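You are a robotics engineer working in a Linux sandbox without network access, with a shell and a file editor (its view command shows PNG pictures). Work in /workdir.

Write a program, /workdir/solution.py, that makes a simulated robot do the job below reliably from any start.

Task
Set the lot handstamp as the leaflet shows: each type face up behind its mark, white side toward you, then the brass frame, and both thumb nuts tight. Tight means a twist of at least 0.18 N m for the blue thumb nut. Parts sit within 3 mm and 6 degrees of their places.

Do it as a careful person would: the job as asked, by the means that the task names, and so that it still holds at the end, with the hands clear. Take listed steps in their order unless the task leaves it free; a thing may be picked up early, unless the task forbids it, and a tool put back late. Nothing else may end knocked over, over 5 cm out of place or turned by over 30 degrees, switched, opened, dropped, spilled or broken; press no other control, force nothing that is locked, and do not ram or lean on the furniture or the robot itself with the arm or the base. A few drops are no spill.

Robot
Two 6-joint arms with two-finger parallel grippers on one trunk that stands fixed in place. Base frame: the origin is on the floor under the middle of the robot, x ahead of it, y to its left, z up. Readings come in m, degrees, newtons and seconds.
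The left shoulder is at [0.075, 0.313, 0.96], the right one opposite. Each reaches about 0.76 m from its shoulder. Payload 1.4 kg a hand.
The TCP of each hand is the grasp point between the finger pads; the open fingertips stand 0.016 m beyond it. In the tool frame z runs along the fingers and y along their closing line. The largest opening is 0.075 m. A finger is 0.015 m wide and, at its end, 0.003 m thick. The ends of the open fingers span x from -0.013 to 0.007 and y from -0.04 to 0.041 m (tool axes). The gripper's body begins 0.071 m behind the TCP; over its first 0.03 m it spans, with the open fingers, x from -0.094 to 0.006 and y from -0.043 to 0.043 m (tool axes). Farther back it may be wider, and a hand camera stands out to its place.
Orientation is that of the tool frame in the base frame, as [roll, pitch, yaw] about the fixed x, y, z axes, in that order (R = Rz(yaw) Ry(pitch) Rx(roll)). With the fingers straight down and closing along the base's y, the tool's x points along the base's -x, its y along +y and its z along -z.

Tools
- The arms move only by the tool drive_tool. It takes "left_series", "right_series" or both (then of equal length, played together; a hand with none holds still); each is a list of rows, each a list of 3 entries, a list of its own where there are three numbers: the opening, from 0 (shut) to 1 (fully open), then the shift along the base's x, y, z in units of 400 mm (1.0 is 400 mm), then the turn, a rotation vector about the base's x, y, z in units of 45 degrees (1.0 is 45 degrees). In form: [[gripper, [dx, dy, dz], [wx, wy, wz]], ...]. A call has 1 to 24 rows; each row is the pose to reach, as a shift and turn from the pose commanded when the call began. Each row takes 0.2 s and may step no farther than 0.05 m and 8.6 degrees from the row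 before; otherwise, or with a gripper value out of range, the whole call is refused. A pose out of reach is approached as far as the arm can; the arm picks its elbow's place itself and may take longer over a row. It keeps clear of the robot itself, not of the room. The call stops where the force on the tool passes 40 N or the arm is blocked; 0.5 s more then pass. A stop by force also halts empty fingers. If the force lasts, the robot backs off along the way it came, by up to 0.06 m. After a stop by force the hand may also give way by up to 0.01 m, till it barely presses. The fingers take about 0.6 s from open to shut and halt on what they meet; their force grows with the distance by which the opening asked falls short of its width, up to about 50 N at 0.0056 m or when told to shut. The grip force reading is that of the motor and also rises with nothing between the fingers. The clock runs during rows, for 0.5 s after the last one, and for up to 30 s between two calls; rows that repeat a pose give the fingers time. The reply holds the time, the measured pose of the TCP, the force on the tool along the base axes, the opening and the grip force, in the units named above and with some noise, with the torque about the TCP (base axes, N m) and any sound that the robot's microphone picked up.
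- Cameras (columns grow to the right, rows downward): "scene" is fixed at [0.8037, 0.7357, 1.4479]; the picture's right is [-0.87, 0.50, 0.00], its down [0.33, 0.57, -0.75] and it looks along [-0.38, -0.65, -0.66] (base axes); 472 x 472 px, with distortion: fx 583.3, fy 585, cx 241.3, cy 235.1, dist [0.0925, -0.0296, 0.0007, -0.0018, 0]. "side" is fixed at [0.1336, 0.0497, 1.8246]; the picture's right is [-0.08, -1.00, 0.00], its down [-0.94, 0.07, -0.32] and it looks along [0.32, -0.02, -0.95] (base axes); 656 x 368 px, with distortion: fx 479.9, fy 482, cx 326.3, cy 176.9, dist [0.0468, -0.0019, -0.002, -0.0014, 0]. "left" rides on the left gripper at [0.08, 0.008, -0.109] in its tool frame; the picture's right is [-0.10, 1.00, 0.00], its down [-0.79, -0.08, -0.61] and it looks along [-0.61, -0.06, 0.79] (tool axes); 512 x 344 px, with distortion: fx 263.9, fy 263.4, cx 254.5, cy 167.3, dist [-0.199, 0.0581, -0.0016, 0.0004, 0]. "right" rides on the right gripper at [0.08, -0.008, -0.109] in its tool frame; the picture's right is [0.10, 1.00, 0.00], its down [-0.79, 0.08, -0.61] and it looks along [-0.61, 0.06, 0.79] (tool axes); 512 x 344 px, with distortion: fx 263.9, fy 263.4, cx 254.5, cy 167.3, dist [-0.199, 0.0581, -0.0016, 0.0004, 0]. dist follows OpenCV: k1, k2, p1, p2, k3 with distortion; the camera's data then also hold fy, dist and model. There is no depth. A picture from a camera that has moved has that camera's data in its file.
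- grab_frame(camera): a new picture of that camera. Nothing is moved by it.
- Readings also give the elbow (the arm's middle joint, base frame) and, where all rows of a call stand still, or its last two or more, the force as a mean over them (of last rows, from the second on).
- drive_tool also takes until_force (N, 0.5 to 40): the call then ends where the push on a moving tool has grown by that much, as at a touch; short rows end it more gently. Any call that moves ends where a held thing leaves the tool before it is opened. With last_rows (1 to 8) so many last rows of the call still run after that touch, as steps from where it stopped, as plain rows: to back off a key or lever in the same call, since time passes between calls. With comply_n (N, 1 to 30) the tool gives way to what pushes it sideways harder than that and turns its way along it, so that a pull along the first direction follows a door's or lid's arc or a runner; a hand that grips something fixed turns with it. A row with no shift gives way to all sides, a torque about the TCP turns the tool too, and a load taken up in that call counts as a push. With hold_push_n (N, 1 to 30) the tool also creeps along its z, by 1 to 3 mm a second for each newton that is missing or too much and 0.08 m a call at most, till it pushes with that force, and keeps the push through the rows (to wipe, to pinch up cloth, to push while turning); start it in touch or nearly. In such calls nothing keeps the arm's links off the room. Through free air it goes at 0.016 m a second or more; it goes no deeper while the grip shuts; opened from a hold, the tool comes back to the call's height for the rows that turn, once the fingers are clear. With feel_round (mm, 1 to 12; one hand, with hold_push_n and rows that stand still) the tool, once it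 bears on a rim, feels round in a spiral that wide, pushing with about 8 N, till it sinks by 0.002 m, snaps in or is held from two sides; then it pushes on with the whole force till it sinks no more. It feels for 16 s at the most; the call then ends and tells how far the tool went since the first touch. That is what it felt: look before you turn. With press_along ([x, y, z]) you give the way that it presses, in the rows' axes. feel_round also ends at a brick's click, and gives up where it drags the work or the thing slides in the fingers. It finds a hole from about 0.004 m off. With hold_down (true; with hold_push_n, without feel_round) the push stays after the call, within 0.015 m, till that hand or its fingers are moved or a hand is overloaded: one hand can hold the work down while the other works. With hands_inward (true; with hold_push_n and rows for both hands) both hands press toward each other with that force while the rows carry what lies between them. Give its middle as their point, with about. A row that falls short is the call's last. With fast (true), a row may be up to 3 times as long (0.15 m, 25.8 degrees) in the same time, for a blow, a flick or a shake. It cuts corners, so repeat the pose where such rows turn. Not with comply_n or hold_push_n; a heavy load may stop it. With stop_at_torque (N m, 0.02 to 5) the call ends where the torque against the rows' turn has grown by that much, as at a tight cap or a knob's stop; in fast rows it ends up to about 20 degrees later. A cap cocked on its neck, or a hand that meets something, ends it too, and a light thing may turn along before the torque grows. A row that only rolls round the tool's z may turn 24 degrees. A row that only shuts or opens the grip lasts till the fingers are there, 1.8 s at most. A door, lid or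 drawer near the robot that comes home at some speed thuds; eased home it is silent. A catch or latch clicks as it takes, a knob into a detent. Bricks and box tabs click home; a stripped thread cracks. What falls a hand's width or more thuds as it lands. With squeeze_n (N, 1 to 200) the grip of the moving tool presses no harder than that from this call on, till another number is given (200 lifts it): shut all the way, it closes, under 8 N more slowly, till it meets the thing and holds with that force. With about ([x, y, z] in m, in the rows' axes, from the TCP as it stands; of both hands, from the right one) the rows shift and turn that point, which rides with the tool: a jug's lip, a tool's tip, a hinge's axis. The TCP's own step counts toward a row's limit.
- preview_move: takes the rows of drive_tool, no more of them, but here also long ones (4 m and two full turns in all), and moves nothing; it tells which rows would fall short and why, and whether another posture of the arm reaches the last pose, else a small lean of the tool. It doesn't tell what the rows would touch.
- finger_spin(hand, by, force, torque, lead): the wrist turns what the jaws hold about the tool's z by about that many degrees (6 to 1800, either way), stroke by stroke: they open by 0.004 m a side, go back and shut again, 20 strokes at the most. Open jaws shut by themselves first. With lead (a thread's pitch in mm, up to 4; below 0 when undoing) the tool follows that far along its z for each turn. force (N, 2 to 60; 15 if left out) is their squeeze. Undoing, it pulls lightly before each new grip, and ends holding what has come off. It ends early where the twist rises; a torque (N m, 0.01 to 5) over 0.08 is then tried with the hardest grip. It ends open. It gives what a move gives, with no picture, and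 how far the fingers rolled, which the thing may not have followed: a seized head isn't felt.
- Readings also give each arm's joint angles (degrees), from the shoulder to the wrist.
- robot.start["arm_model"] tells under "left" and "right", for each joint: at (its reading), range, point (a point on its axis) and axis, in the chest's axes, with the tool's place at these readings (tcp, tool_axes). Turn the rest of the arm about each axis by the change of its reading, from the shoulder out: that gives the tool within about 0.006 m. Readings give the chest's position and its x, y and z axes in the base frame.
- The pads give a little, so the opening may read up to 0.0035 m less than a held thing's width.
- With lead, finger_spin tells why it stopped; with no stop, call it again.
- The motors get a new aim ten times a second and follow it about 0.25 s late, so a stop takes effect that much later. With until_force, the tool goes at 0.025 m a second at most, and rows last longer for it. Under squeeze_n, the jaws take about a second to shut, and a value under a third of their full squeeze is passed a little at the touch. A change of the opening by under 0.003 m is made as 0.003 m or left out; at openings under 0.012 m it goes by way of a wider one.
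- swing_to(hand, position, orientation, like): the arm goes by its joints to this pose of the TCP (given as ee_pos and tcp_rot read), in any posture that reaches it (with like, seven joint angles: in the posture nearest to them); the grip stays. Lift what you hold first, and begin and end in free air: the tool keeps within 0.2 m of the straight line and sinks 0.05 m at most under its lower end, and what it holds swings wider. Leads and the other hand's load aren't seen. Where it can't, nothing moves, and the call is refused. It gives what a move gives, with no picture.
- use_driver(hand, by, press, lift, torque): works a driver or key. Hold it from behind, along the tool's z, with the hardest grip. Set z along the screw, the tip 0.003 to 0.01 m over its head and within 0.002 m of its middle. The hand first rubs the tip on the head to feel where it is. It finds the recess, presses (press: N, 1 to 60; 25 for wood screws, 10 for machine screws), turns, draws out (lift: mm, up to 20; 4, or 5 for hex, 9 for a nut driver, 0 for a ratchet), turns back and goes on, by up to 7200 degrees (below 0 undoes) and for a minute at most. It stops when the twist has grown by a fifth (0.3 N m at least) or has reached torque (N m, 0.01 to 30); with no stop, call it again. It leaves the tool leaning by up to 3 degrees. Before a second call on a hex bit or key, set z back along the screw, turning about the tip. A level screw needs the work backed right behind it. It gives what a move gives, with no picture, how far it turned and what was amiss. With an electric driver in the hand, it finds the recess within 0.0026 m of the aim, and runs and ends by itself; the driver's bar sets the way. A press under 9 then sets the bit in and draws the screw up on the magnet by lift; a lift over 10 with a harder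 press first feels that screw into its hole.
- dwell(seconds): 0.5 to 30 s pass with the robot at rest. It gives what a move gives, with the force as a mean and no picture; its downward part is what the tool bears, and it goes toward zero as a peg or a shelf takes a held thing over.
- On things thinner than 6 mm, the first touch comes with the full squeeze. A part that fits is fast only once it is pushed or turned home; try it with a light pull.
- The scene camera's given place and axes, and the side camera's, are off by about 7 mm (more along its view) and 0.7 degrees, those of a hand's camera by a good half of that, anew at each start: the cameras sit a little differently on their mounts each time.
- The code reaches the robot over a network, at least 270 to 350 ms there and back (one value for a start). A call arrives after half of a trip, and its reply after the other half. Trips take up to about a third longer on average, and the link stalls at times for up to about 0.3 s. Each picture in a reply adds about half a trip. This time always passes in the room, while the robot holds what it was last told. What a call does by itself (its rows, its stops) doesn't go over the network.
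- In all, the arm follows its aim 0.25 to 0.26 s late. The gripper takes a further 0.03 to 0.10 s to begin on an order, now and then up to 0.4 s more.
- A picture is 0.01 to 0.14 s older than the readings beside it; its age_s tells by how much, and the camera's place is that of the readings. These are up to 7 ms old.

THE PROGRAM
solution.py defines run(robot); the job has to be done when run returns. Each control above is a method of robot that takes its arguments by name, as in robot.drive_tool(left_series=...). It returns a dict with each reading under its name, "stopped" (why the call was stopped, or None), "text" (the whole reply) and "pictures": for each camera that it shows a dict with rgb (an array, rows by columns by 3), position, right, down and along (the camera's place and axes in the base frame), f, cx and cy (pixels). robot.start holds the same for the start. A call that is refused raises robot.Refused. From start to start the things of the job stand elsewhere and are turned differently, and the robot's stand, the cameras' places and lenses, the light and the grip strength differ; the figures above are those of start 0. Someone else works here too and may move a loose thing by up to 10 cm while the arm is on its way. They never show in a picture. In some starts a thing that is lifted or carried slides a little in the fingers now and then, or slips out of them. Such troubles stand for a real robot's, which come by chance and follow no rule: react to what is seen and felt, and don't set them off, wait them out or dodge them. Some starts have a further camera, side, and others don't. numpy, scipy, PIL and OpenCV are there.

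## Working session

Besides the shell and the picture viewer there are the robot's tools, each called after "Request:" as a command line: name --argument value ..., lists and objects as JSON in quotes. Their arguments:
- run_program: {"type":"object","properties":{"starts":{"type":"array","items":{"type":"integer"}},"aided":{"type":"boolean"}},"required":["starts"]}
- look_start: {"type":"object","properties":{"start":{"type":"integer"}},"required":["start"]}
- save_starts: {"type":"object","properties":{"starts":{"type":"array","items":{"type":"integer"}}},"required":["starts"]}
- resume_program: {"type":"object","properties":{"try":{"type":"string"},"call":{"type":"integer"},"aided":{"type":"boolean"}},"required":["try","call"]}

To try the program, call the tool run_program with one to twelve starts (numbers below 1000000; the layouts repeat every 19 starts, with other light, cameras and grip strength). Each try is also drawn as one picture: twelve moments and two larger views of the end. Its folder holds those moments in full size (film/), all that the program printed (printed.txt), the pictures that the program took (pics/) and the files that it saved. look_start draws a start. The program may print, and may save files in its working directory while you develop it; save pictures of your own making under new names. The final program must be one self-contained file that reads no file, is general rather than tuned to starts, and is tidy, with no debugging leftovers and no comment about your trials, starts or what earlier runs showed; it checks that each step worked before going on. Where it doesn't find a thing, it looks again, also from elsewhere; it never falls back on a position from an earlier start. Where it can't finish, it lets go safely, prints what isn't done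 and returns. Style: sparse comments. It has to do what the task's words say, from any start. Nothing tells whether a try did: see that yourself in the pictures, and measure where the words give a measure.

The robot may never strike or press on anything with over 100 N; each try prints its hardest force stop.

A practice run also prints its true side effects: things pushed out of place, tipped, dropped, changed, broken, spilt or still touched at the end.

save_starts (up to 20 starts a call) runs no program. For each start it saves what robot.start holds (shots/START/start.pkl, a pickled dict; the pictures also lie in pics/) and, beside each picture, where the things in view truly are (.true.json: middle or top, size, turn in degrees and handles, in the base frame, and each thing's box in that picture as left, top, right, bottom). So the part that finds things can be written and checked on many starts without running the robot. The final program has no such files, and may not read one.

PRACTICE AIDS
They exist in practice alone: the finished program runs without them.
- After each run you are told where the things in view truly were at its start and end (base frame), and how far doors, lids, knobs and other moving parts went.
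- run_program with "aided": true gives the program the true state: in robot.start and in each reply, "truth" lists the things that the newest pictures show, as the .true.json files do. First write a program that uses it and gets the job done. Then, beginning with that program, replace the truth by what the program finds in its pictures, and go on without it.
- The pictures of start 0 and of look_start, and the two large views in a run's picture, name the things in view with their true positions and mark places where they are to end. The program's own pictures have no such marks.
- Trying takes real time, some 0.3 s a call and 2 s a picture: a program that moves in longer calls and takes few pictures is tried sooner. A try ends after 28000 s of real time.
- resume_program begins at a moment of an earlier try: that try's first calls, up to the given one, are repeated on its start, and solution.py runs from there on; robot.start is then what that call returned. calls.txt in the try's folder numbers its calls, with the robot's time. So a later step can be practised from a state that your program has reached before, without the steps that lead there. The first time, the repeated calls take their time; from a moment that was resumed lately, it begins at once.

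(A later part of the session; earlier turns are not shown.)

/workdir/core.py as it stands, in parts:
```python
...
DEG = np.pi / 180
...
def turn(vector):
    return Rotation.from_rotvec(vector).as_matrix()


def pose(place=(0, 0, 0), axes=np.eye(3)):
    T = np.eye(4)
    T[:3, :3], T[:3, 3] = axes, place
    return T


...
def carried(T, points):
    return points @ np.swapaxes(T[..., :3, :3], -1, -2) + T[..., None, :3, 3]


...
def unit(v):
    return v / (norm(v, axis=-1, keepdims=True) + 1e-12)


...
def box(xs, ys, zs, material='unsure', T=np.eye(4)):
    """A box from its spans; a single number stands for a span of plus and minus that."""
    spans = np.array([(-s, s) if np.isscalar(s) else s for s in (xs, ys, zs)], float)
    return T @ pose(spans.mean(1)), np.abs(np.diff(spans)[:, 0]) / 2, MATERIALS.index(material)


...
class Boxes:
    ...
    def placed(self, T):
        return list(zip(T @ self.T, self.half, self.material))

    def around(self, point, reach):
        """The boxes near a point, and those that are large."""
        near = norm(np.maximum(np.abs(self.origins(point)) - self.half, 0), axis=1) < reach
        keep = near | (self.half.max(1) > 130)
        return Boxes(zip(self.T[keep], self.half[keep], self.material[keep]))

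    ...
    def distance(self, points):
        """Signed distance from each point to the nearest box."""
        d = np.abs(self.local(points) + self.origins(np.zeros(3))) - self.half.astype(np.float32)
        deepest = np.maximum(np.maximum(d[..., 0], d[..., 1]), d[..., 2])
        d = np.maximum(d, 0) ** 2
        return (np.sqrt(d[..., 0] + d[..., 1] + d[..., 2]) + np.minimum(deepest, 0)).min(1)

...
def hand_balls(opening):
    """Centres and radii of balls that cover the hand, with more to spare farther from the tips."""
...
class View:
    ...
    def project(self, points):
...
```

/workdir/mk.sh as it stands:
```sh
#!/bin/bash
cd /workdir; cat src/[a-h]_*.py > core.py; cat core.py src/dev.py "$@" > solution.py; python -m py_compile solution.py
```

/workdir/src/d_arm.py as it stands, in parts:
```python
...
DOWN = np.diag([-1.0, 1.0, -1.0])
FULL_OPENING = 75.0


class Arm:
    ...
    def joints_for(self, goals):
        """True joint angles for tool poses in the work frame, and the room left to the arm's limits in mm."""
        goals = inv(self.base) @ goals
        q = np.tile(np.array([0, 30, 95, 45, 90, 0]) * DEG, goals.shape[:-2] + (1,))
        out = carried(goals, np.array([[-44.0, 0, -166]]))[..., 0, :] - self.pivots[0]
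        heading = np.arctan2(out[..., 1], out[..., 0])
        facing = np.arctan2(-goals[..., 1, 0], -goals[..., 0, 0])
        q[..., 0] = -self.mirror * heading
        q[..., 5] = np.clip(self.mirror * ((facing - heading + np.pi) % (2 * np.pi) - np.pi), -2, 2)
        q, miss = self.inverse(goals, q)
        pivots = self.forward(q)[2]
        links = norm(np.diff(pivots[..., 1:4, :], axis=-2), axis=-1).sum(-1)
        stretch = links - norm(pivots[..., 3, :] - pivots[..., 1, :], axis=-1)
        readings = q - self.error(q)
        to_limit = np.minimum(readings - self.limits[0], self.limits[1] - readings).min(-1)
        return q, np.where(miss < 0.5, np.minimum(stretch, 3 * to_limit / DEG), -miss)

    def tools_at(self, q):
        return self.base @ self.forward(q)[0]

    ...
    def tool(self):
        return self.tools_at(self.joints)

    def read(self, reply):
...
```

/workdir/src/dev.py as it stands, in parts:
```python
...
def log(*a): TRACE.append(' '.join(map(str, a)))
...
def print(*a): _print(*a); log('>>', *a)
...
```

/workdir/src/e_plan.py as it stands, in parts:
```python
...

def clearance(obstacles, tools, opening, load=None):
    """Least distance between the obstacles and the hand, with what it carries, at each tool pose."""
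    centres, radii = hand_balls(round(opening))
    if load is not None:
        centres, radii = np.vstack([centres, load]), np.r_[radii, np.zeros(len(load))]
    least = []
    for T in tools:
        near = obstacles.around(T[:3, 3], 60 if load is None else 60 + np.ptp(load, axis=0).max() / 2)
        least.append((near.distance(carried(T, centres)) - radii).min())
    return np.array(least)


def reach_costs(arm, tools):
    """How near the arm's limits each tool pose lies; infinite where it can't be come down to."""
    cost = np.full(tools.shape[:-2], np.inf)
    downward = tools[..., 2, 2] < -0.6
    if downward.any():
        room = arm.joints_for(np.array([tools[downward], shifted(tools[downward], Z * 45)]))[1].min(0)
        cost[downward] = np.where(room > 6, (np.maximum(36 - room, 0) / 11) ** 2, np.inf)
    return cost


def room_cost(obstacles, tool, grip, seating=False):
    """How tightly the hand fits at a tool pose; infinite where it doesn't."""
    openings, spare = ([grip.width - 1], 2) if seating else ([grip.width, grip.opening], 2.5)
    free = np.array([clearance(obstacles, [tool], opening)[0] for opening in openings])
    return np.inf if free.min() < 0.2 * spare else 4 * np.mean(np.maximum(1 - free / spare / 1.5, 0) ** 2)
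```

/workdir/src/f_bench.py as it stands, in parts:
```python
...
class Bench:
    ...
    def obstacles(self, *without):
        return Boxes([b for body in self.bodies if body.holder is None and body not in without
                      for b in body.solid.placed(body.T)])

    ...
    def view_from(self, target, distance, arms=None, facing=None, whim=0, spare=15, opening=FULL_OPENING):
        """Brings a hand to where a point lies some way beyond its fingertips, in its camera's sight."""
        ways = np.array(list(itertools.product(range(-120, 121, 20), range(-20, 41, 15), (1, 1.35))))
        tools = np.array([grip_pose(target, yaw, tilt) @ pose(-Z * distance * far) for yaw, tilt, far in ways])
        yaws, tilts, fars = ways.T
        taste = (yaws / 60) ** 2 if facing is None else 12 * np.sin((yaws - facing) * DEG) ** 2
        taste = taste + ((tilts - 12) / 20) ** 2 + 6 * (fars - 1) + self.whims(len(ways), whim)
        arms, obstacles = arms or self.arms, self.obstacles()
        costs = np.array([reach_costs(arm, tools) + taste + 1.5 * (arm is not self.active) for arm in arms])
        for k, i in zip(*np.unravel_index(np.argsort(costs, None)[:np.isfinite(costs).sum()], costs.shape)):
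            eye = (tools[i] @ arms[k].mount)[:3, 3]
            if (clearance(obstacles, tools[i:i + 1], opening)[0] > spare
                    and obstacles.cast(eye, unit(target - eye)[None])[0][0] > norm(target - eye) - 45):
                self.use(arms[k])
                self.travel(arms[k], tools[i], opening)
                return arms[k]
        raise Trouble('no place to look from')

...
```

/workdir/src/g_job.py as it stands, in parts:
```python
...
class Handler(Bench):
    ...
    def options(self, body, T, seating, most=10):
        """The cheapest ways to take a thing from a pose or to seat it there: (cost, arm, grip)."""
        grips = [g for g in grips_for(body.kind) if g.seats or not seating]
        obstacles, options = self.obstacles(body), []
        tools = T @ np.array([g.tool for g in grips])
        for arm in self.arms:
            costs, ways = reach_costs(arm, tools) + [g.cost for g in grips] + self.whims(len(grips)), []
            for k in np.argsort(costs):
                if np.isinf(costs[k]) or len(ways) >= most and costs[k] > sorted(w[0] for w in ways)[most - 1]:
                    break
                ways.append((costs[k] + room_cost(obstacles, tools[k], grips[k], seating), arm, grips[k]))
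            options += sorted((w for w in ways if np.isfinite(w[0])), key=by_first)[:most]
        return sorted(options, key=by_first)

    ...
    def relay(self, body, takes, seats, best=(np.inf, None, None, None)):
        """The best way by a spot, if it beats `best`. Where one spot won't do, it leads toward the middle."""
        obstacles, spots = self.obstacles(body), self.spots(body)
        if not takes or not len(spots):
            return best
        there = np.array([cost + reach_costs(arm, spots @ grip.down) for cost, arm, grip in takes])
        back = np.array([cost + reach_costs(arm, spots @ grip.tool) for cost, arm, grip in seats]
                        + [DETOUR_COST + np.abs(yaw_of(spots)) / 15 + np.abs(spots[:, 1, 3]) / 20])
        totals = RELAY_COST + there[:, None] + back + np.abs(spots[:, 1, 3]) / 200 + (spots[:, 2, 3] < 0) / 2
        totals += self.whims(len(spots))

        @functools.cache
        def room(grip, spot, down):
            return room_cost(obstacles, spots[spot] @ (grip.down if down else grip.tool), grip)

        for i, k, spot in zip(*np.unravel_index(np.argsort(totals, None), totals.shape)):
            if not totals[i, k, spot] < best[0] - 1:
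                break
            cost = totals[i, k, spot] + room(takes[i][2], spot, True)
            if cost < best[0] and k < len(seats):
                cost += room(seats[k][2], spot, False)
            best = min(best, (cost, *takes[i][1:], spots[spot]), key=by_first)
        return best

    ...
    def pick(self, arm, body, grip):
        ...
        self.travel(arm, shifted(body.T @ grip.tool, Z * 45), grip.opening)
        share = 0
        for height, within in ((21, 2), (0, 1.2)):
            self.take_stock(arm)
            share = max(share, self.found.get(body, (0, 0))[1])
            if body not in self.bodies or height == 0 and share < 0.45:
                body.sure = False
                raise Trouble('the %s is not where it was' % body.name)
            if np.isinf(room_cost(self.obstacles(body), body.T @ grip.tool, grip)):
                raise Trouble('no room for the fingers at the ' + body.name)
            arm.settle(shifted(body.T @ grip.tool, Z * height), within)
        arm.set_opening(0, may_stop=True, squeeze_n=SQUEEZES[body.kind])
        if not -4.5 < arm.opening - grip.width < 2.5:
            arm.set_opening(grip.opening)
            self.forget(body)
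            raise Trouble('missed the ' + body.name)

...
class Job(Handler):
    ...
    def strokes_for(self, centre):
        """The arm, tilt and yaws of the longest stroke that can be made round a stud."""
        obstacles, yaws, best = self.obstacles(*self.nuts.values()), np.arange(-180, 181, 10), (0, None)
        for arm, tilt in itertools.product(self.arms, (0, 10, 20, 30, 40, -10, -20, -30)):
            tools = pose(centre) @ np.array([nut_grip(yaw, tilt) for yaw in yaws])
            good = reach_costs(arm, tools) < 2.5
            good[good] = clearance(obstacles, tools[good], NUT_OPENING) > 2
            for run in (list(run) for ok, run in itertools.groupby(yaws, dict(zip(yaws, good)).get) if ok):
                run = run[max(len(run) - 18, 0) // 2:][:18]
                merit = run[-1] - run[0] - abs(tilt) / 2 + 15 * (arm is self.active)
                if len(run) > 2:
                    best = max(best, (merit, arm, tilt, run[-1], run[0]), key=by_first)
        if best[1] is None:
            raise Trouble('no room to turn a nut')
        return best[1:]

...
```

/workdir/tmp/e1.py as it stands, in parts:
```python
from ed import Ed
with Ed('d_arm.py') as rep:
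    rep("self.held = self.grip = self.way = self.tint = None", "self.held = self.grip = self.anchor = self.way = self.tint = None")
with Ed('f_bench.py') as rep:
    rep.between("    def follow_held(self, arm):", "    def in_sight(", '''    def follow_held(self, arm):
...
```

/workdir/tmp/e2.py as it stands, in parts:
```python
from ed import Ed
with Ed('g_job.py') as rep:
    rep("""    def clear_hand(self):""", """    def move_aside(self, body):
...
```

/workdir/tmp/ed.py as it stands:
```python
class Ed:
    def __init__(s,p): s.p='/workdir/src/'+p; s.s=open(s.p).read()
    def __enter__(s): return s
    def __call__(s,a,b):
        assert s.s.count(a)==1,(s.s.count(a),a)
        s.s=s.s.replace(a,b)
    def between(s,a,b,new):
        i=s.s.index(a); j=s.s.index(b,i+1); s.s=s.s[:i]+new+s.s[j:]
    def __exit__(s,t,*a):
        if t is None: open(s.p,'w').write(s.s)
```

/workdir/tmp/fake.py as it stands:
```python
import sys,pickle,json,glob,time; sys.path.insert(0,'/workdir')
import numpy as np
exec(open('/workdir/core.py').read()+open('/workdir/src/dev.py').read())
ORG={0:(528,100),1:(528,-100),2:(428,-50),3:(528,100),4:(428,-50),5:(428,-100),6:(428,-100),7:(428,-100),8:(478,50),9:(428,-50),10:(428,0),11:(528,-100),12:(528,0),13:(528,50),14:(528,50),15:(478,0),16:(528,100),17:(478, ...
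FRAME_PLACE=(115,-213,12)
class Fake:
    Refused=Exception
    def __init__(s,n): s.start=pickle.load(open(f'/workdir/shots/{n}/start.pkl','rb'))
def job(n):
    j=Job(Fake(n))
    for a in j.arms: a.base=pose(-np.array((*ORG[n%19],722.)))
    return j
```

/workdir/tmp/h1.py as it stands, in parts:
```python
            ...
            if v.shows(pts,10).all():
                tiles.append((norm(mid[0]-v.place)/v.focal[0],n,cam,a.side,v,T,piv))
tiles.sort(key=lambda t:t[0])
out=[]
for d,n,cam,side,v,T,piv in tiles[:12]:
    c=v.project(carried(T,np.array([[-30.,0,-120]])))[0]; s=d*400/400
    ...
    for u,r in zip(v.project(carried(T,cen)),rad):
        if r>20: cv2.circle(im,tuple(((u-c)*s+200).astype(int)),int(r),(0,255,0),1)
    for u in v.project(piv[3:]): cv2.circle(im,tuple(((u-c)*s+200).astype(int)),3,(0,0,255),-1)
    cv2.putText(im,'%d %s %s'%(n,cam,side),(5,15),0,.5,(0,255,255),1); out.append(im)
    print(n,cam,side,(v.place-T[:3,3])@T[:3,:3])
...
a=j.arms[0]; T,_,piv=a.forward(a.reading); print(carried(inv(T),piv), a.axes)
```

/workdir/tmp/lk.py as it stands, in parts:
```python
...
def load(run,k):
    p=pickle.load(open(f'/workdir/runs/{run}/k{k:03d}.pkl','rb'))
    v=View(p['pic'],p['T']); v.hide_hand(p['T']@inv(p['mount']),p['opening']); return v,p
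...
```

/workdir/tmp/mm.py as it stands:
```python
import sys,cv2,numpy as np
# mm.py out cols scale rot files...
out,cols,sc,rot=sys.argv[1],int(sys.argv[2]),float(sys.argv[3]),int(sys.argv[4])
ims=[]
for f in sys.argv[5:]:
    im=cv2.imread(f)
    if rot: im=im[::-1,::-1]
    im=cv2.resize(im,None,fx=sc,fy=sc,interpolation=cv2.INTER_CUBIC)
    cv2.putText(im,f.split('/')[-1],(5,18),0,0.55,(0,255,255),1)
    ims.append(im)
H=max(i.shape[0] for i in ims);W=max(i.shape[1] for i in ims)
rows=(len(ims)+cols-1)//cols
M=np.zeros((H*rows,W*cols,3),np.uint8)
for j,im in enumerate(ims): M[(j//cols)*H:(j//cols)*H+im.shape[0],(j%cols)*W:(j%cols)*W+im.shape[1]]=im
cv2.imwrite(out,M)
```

View /workdir/tmp/m.jpg

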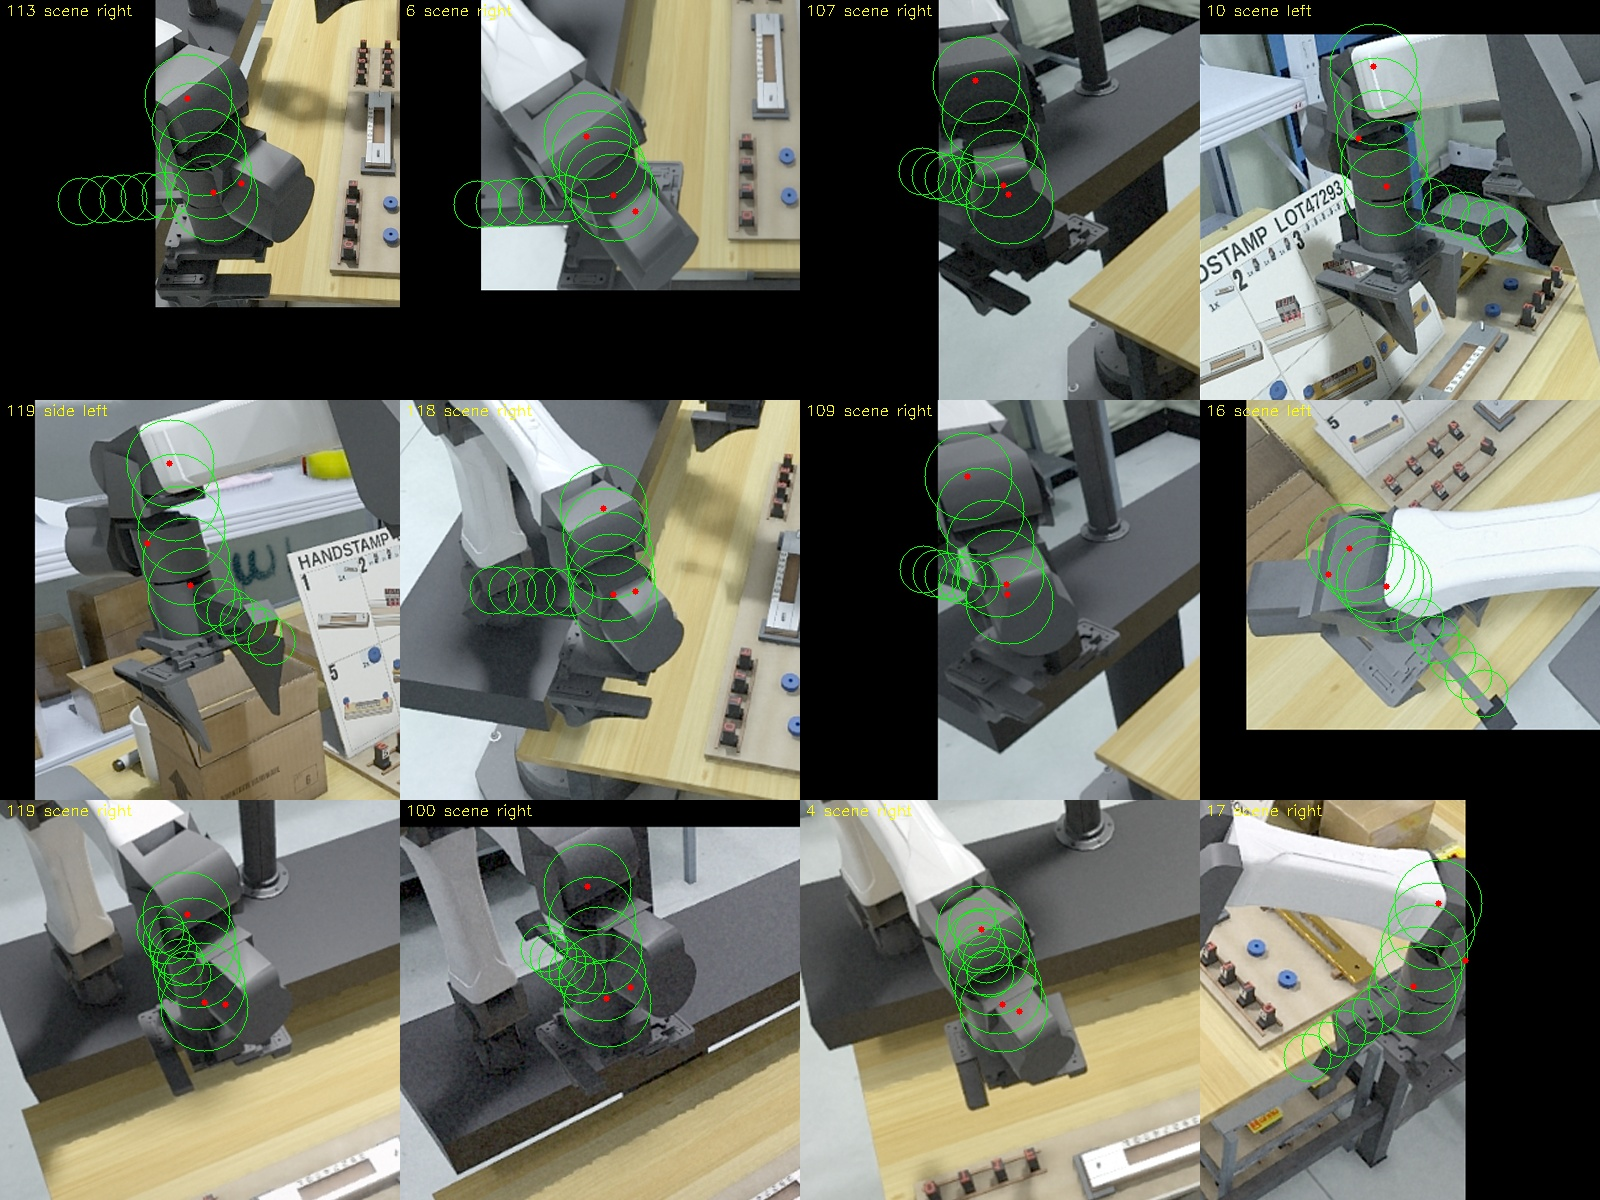

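```bash
cd /workdir && cat > tmp/e3.py <<'E'
from ed import Ed
with Ed('e_plan.py') as rep:
    rep.between("def clearance(", "def reach_costs(", '''def clearance(arm, obstacles, tools, opening, load=None):
    """Least distance between the obstacles and the hand, with what it carries, at each tool pose."""
    centres, radii = hand_balls(round(opening))
    if load is not None:
        centres, radii = np.vstack([centres, load]), np.r_[radii, np.zeros(len(load))]
    least = []
    for T in tools:
        near = obstacles.around(T[:3, 3], 60 if load is None else 60 + np.ptp(load, axis=0).max() / 2)
        least.append(min((near.distance(carried(T, centres)) - radii).min(), near.distance(arm.motor_rims(T)).min() - 6))
    return np.array(least)


''')
    rep("def room_cost(obstacles,", "def room_cost(arm, obstacles,")
    rep("clearance(obstacles, [tool], opening)", "clearance(arm, obstacles, [tool], opening)")
with Ed('d_arm.py') as rep:
    rep("out = carried(goals, np.array([[-44.0, 0, -166]]))[..., 0, :] - self.pivots[0]", "out = carried(goals, WRIST[None])[..., 0, :] - self.pivots[0]")
    rep("FULL_OPENING = 75.0\n", "FULL_OPENING = 75.0\nWRIST = np.array([-44.0, 0, -166])\n")
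    rep("    def tools_at(self, q):", '''    def motor_rims(self, tool):
        """Points round the wrist motor, which stands out from the hand on the side away from the shoulder."""
        wrist = carried(tool, WRIST[None])[0]
        out = unit(np.cross(tool[:3, 2], np.cross(wrist - carried(self.base, self.pivots[:1])[0], Z)))
        angles = np.arange(12)[:, None] * 30 * DEG
        rim = 33 * (np.cos(angles) * tool[:3, 2] + np.sin(angles) * np.cross(out, tool[:3, 2]))
        return np.vstack([wrist + far * out + rim for far in (45, 65, 85, 103)])

    def tools_at(self, q):''')
import re
for f in ('f_bench.py','g_job.py'):
    s=open('src/'+f).read()
    s=s.replace('clearance(obstacles, tools[i:i + 1]','clearance(arms[k], obstacles, tools[i:i + 1]').replace('clearance(obstacles,','clearance(arm, obstacles,')
    s=s.replace('room_cost(obstacles,','room_cost(arm, obstacles,').replace('room_cost(self.obstacles(body),','room_cost(arm, self.obstacles(body),')
    s=s.replace('def room(grip, spot, down)','def room(arm, grip, spot, down)').replace('room(takes[i][2],','room(*takes[i][1:],').replace('room(seats[k][2],','room(*seats[k][1:],')
    open('src/'+f,'w').write(s)
E
PYTHONPATH=tmp python tmp/e3.py && ./mk.sh && python - <<'E'
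s=open('/workdir/tmp/h1.py').read()
s=s.replace("side,v,T,piv))","side,v,T,piv,a))").replace("T,piv in tiles","T,piv,a in tiles").replace("    cv2.putText","    a.base=pose()\n    for u in v.project(a.motor_rims(T)): cv2.circle(im,tuple(((u-c)*s+200).astype(int)),2,(255,0,255),-1)\n    cv2.putText").replace("if r>20:","if r>200:")
open('/workdir/tmp/h1.py','w').write(s)
E
python tmp/h1.py >/dev/null
```

```text
(no output)
```

View /workdir/tmp/m.jpg

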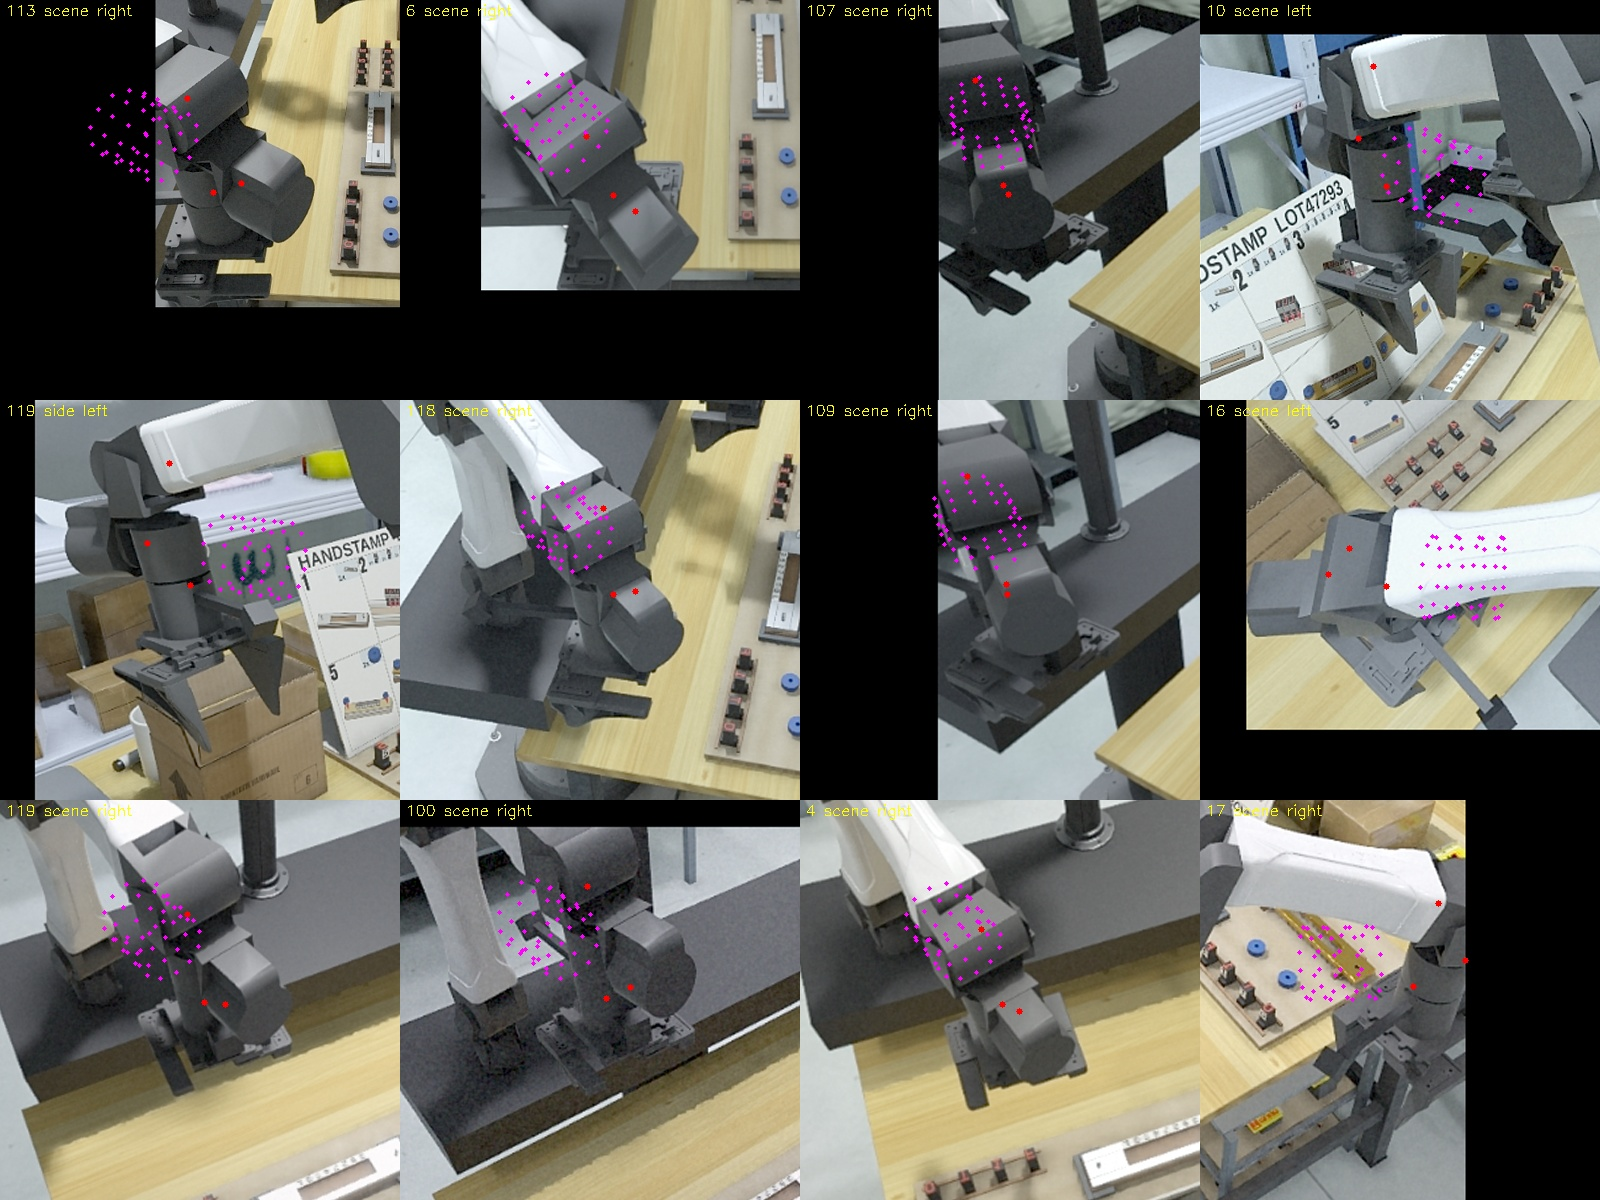

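```bash
cd /workdir && sed -i 's/np.cross(wrist - carried(self.base, self.pivots\[:1\])\[0\], Z)/np.cross(Z, wrist - carried(self.base, self.pivots[:1])[0])/' src/d_arm.py && ./mk.sh && python tmp/h1.py >/dev/null; cat > tmp/h2.py <<'E'
exec(open('/workdir/tmp/fake.py').read())
# least motor / hand clearance to leaflet and carton over the looks of some runs
for run in sys.argv[1:]:
    n=int(run.split('start')[1]); j=job(n); leaf=Boxes(j.bodies[2].solid.placed(pose())[:1]); cart=Boxes([box((40,400),(381,800),(0,172))])
    out=[]
    for f in sorted(glob.glob(run+'/k*.pkl')):
        d=pickle.load(open(f,'rb')); a=j.arms[d['side']=='right']; T=d['T']@inv(d['mount']); p=a.motor_rims(T)
        l,c=leaf.distance(p).min(),cart.distance(p).min()
        if min(l,c)<14: out.append('%s:%s%.0f'%(f[-8:-4],'L' if l<c else 'C',min(l,c)))
    print(run,*out)
E
python tmp/h2.py runs/037_* runs/035_*
```

```text
runs/037_start103 k009:L6 k010:L6 k011:L-1 k012:L-0 k013:L5 k014:L5 k015:L-1 k016:L-1 k017:L-1 k018:L6 k019:L-1 k020:L-0 k021:L5 k022:L-1 k023:L-1 k038:L-1 k039:L-1 k040:L-1 k041:L-1 k042:L9 k043:L6 k044:L12 k060:L7 k068:L7 k071:L2 k072:L-1 k073:L-1 k074:L-0 k076:L9 k079:L3 k080:L-1 k081:L-1 k082:L2 k084:L9 k098:L9 k114:L13
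runs/037_start106 k013:L13 k014:L5 k015:L12 k016:L4 k017:L12 k025:L5 k026:L14 k035:L12 k036:L4 k037:L14 k050:L7 k053:L-1 k054:L-0 k055:L-1 k056:L0 k064:L6 k065:L13 k078:L7 k091:L13 k092:L6 k093:L13 k095:L1 k096:L-1 k097:L-1 k098:L2 k106:L10
runs/037_start108 k022:L7 k036:L5 k037:L13 k045:L12 k047:L12 k049:L11 k051:L13 k053:L12 k064:L10 k067:L2 k068:L-1 k069:L-1 k070:L2 k071:L7 k072:L3 k073:L9 k075:L0 k076:L-0 k077:L-0 k078:L-0 k079:L7 k080:L1 k081:L8 k087:L7 k088:L2 k089:L10 k092:C3
runs/037_start111 k013:L10 k014:L1 k015:L6 k027:L10 k028:L1 k029:L6 k041:L11 k042:L2 k043:L9 k045:L-0 k046:L-0 k047:L0 k048:L1 k049:L7 k050:L1 k051:L0 k052:L7 k054:L2 k055:L-1 k056:L-1 k057:L2 k058:L9 k059:L3 k060:L10 k066:L9 k067:L2 k068:L10 k072:C-0 k074:L12 k075:L5 k076:L13 k078:L-1 k079:L-1 k080:L-1 k081:L-1 k082:L-0 k083:L11 k084:L5 k085:L12 k105:L7 k119:L11 k120:L11 k121:L10 k122:L11 k123:L11 k124:L10 k125:L10 k126:L9 k127:L9 k128:L10 k129:L9
runs/035_start100 k015:L7 k017:L7 k038:L9 k039:L3 k040:L-1 k041:L9 k047:L8 k048:L2 k049:L12 k056:L11 k057:L4 k058:L2 k059:L9 k065:L8 k066:L1 k067:L3 k068:L2 k069:L10 k075:L11 k076:L5 k077:L6 k078:L13 k113:L7 k114:L1 k115:L1 k116:L1 k130:L-0 k131:L-0 k132:L-0 k133:L-1 k134:L-1 k135:L-1
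runs/035_start111 k016:L7 k017:L1 k018:L4 k030:L9 k031:L1 k032:L8 k045:L12 k046:L3 k047:L8 k048:L5 k049:L8 k050:L5 k051:L7 k052:L4 k053:L7 k054:L5 k055:L8 k063:L10 k064:L2 k065:L9 k070:L4 k071:L-0 k072:L-0 k073:L-1 k074:L-1 k075:L9 k076:L2 k077:L5 k079:L3 k080:L-0 k081:L-0 k082:L2 k083:L7 k084:L3 k085:L1 k086:L0 k087:L-0 k088:L-1 k089:L2 k096:L9 k097:L1 k098:L8 k104:L11 k105:L3 k106:L9 k107:L-1 k108:L-1 k109:L-1 k110:L-0 k111:L-0 k112:L9 k113:L13 k132:L8 k134:L8 k135:L1 k136:L8 k137:L1 k138:L8 k139:L3 k140:L8 k141:L4 k142:L9 k143:L3 k144:L9 k152:L8 k153:L0 k154:L8 k158:C-3 k160:L11 k161:L4 k162:L12 k163:L4 k164:L11 k165:L4 k166:L11 k167:L3 k168:L10 k169:L4 k170:L10 k178:L12 k179:L4 k180:L11 k182:L1 k183:L-1 k184:L-1 k185:L2 k186:L10 k187:L5 k188:L11 k189:L-1 k190:L8 k191:L4 k192:L1 k193:L0 k194:L5 k201:L10 k202:L4 k203:L10 k211:L13 k218:L12
```

View /workdir/tmp/m.jpg

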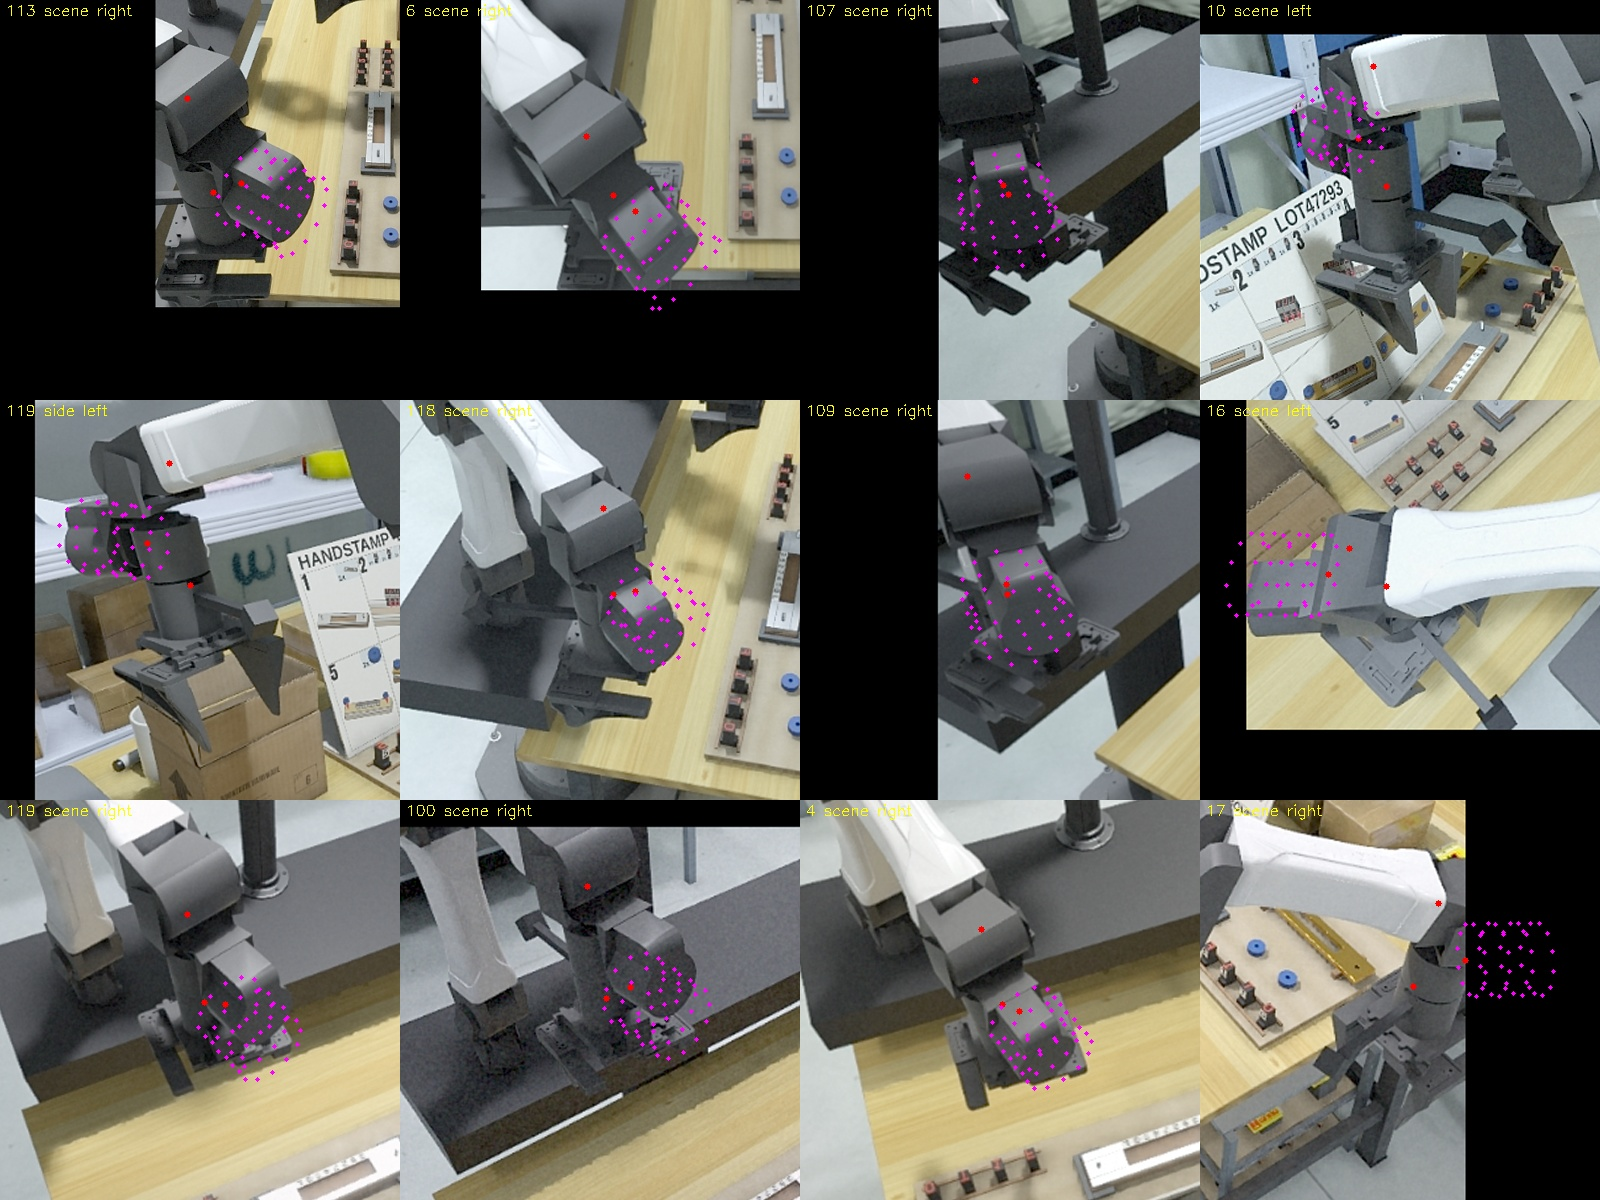

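```bash
cd /workdir && cat > tmp/h2.py <<'E'
exec(open('/workdir/tmp/fake.py').read())
for run in sys.argv[1:]:
    n=int(run.split('start')[1]); j=job(n)
    out=[]
    for f in sorted(glob.glob(run+'/k*.pkl')):
        d=pickle.load(open(f,'rb')); a=j.arms[d['side']=='right']; T=d['T']@inv(d['mount']); p=a.motor_rims(T)
        L=d['after'][2]@pose((66.5,0,2),turn(Y*15*DEG)); q=carried(inv(L),p); q=q[(q[:,1]>-92)&(q[:,1]<328)]
        if len(q) and q[:,0].max()>2: out.append((-round(q[:,0].max(),1),f[-8:-4]))
    print(run,' '.join('%s:%.0f'%(k,-v) for v,k in sorted(out)))
E
python tmp/h2.py runs/037_* runs/035_* runs/033_* runs/032_*
```

```text
runs/037_start103 k040:17 k023:12 k039:12 k020:11 k073:11 k017:10 k081:9 k038:8 k012:6 k019:6 k041:6 k016:5 k022:5 k015:4 k072:4 k080:3
runs/037_start106 k097:10 k055:10 k054:6 k096:4
runs/037_start108 k069:12 k077:10 k076:5 k068:3
runs/037_start111 k047:11 k081:10 k056:9 k046:6 k080:5 k079:4 k055:3
runs/035_start100 k135:25 k133:23 k134:23 k131:22 k132:22 k130:18 k040:3
runs/035_start111 k107:21 k073:12 k184:10 k081:9 k109:7 k111:7 k072:6 k183:6 k108:5 k080:5 k110:4 k074:3 k189:2 k088:2
runs/033_start100 
runs/033_start111 k082:7 k049:5 k050:5 k085:2
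runs/032_start100 
runs/032_start103 
runs/032_start108 
runs/032_start111 
```

```bash
cd /workdir && python - <<'E'
import pickle,glob
for run in ('037_start103','037_start106','037_start108','037_start111'):
    L=pickle.load(open('/workdir/runs/%s/log.pkl'%run,'rb')); last={}
    for i,(k,kw,o) in enumerate(L):
        t=o.get('truth') or []
        t=t if isinstance(t,list) else t['things']
        for x in t:
            if any(w in x['name'] for w in ('leaflet','board','block','flap')):
                v=(x['centre'],x.get('yaw'),x.get('tilt'),x.get('now'))
                if last.get(x['name'])!=v: print(run,i,x['name'],v,x.get('size') if x['name'] not in last else ''); last[x['name']]=v
E
python tmp/mm.py tmp/m.jpg 2 0.8 0 runs/035_start100/k131.jpg runs/035_start100/k135.jpg runs/037_start103/k040.jpg runs/035_start111/k107.jpg
```

```text
037_start103 0 stamp leaflet ([0.61, 0.168, 0.867], -90.0, 0, None) [0.42, 0.136, 0.29]
037_start103 0 handstamp block ([0.478, 0.05, 0.744], -90.0, 0, None) [0.225, 0.05, 0.044]
037_start103 0 stamp board ([0.544, 0.05, 0.722], -90.0, 0, None) [0.66, 0.282, 0.024]
037_start103 1 packing carton right flap ([0.58, 0.431, 0.866], None, None, 5.0) None
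037_start103 1 packing carton front flap ([0.52, 0.515, 0.87], None, None, 6.0) None
037_start103 9 packing carton left flap ([0.58, 0.6, 0.866], None, None, 7.0) None
037_start103 304 handstamp block ([0.478, 0.051, 0.744], -90.0, 0, None) 
037_start106 0 packing carton front flap ([0.57, 0.365, 0.87], None, None, 6.0) None
037_start106 0 packing carton left flap ([0.63, 0.45, 0.866], None, None, 7.0) None
037_start106 0 packing carton right flap ([0.63, 0.28, 0.866], None, None, 5.0) None
037_start106 1 stamp leaflet ([0.66, 0.018, 0.867], -90.0, 0, None) [0.42, 0.136, 0.29]
037_start106 10 handstamp block ([0.528, -0.1, 0.744], -90.0, 0, None) [0.225, 0.05, 0.044]
037_start106 10 stamp board ([0.594, -0.1, 0.722], -90.0, 0, None) [0.66, 0.282, 0.024]
037_start106 268 handstamp block ([0.529, -0.1, 0.744], -90.0, 0, None) 
037_start106 314 handstamp block ([0.529, -0.101, 0.744], -90.0, 0, None) 
037_start108 0 packing carton front flap ([0.57, 0.515, 0.87], None, None, 6.0) None
037_start108 0 packing carton left flap ([0.63, 0.6, 0.866], None, None, 7.0) None
037_start108 0 packing carton right flap ([0.63, 0.431, 0.866], None, None, 5.0) None
037_start108 1 stamp leaflet ([0.66, 0.168, 0.867], -90.0, 0, None) [0.42, 0.136, 0.29]
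037_start108 10 handstamp block ([0.528, 0.05, 0.744], -90.0, 0, None) [0.225, 0.05, 0.044]
037_start108 10 stamp board ([0.594, 0.05, 0.722], -90.0, 0, None) [0.66, 0.282, 0.024]
037_start108 140 handstamp block ([0.529, 0.05, 0.744], -90.0, 0, None) 
037_start108 142 handstamp block ([0.528, 0.05, 0.744], -90.0, 0, None) 
037_start108 145 handstamp block ([0.529, 0.049, 0.744], -90.0, 0, None) 
037_start108 271 packing carton front flap ([0.572, 0.516, 0.87], None, None, 1.1) 
037_start108 272 packing carton front flap ([0.573, 0.516, 0.87], None, None, 0.4) 
037_start108 273 packing carton front flap ([0.573, 0.516, 0.87], None, None, 0.3) 
037_start108 274 packing carton front flap ([0.573, 0.516, 0.87], None, None, -0.0) 
037_start108 275 packing carton front flap ([0.573, 0.516, 0.87], None, None, -0.1) 
037_start108 277 packing carton front flap ([0.573, 0.516, 0.87], None, None, 0.1) 
037_start108 320 packing carton left flap ([0.63, 0.601, 0.866], None, None, 7.0) 
037_start111 0 packing carton front flap ([0.57, 0.565, 0.87], None, None, 6.0) None
037_start111 0 packing carton left flap ([0.63, 0.65, 0.866], None, None, 7.0) None
037_start111 0 packing carton right flap ([0.63, 0.481, 0.866], None, None, 5.0) None
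037_start111 1 stamp leaflet ([0.66, 0.218, 0.867], -90.0, 0, None) [0.42, 0.136, 0.29]
037_start111 10 handstamp block ([0.528, 0.1, 0.744], -90.0, 0, None) [0.225, 0.05, 0.044]
037_start111 10 stamp board ([0.594, 0.1, 0.722], -90.0, 0, None) [0.66, 0.282, 0.024]
037_start111 180 handstamp block ([0.529, 0.1, 0.744], -90.0, 0, None) 
037_start111 208 handstamp block ([0.529, 0.099, 0.744], -90.0, 0, None) 
037_start111 313 handstamp block ([0.529, 0.1, 0.744], -90.0, 0, None) 
037_start111 314 handstamp block ([0.529, 0.099, 0.744], -90.0, 0, None) 
037_start111 315 handstamp block ([0.529, 0.1, 0.744], -90.0, 0, None) 
037_start111 358 handstamp block ([0.528, 0.1, 0.744], -90.0, 0, None) 
037_start111 367 handstamp block ([0.529, 0.1, 0.744], -90.0, 0, None) 
037_start111 472 handstamp block ([0.528, 0.1, 0.744], -90.0, 0, None) 
037_start111 473 handstamp block ([0.528, 0.101, 0.744], -90.0, 0, None) 
037_start111 489 handstamp block ([0.529, 0.101, 0.744], -90.0, 0, None) 
037_start111 496 handstamp block ([0.528, 0.101, 0.744], -90.0, 0, None) 
```

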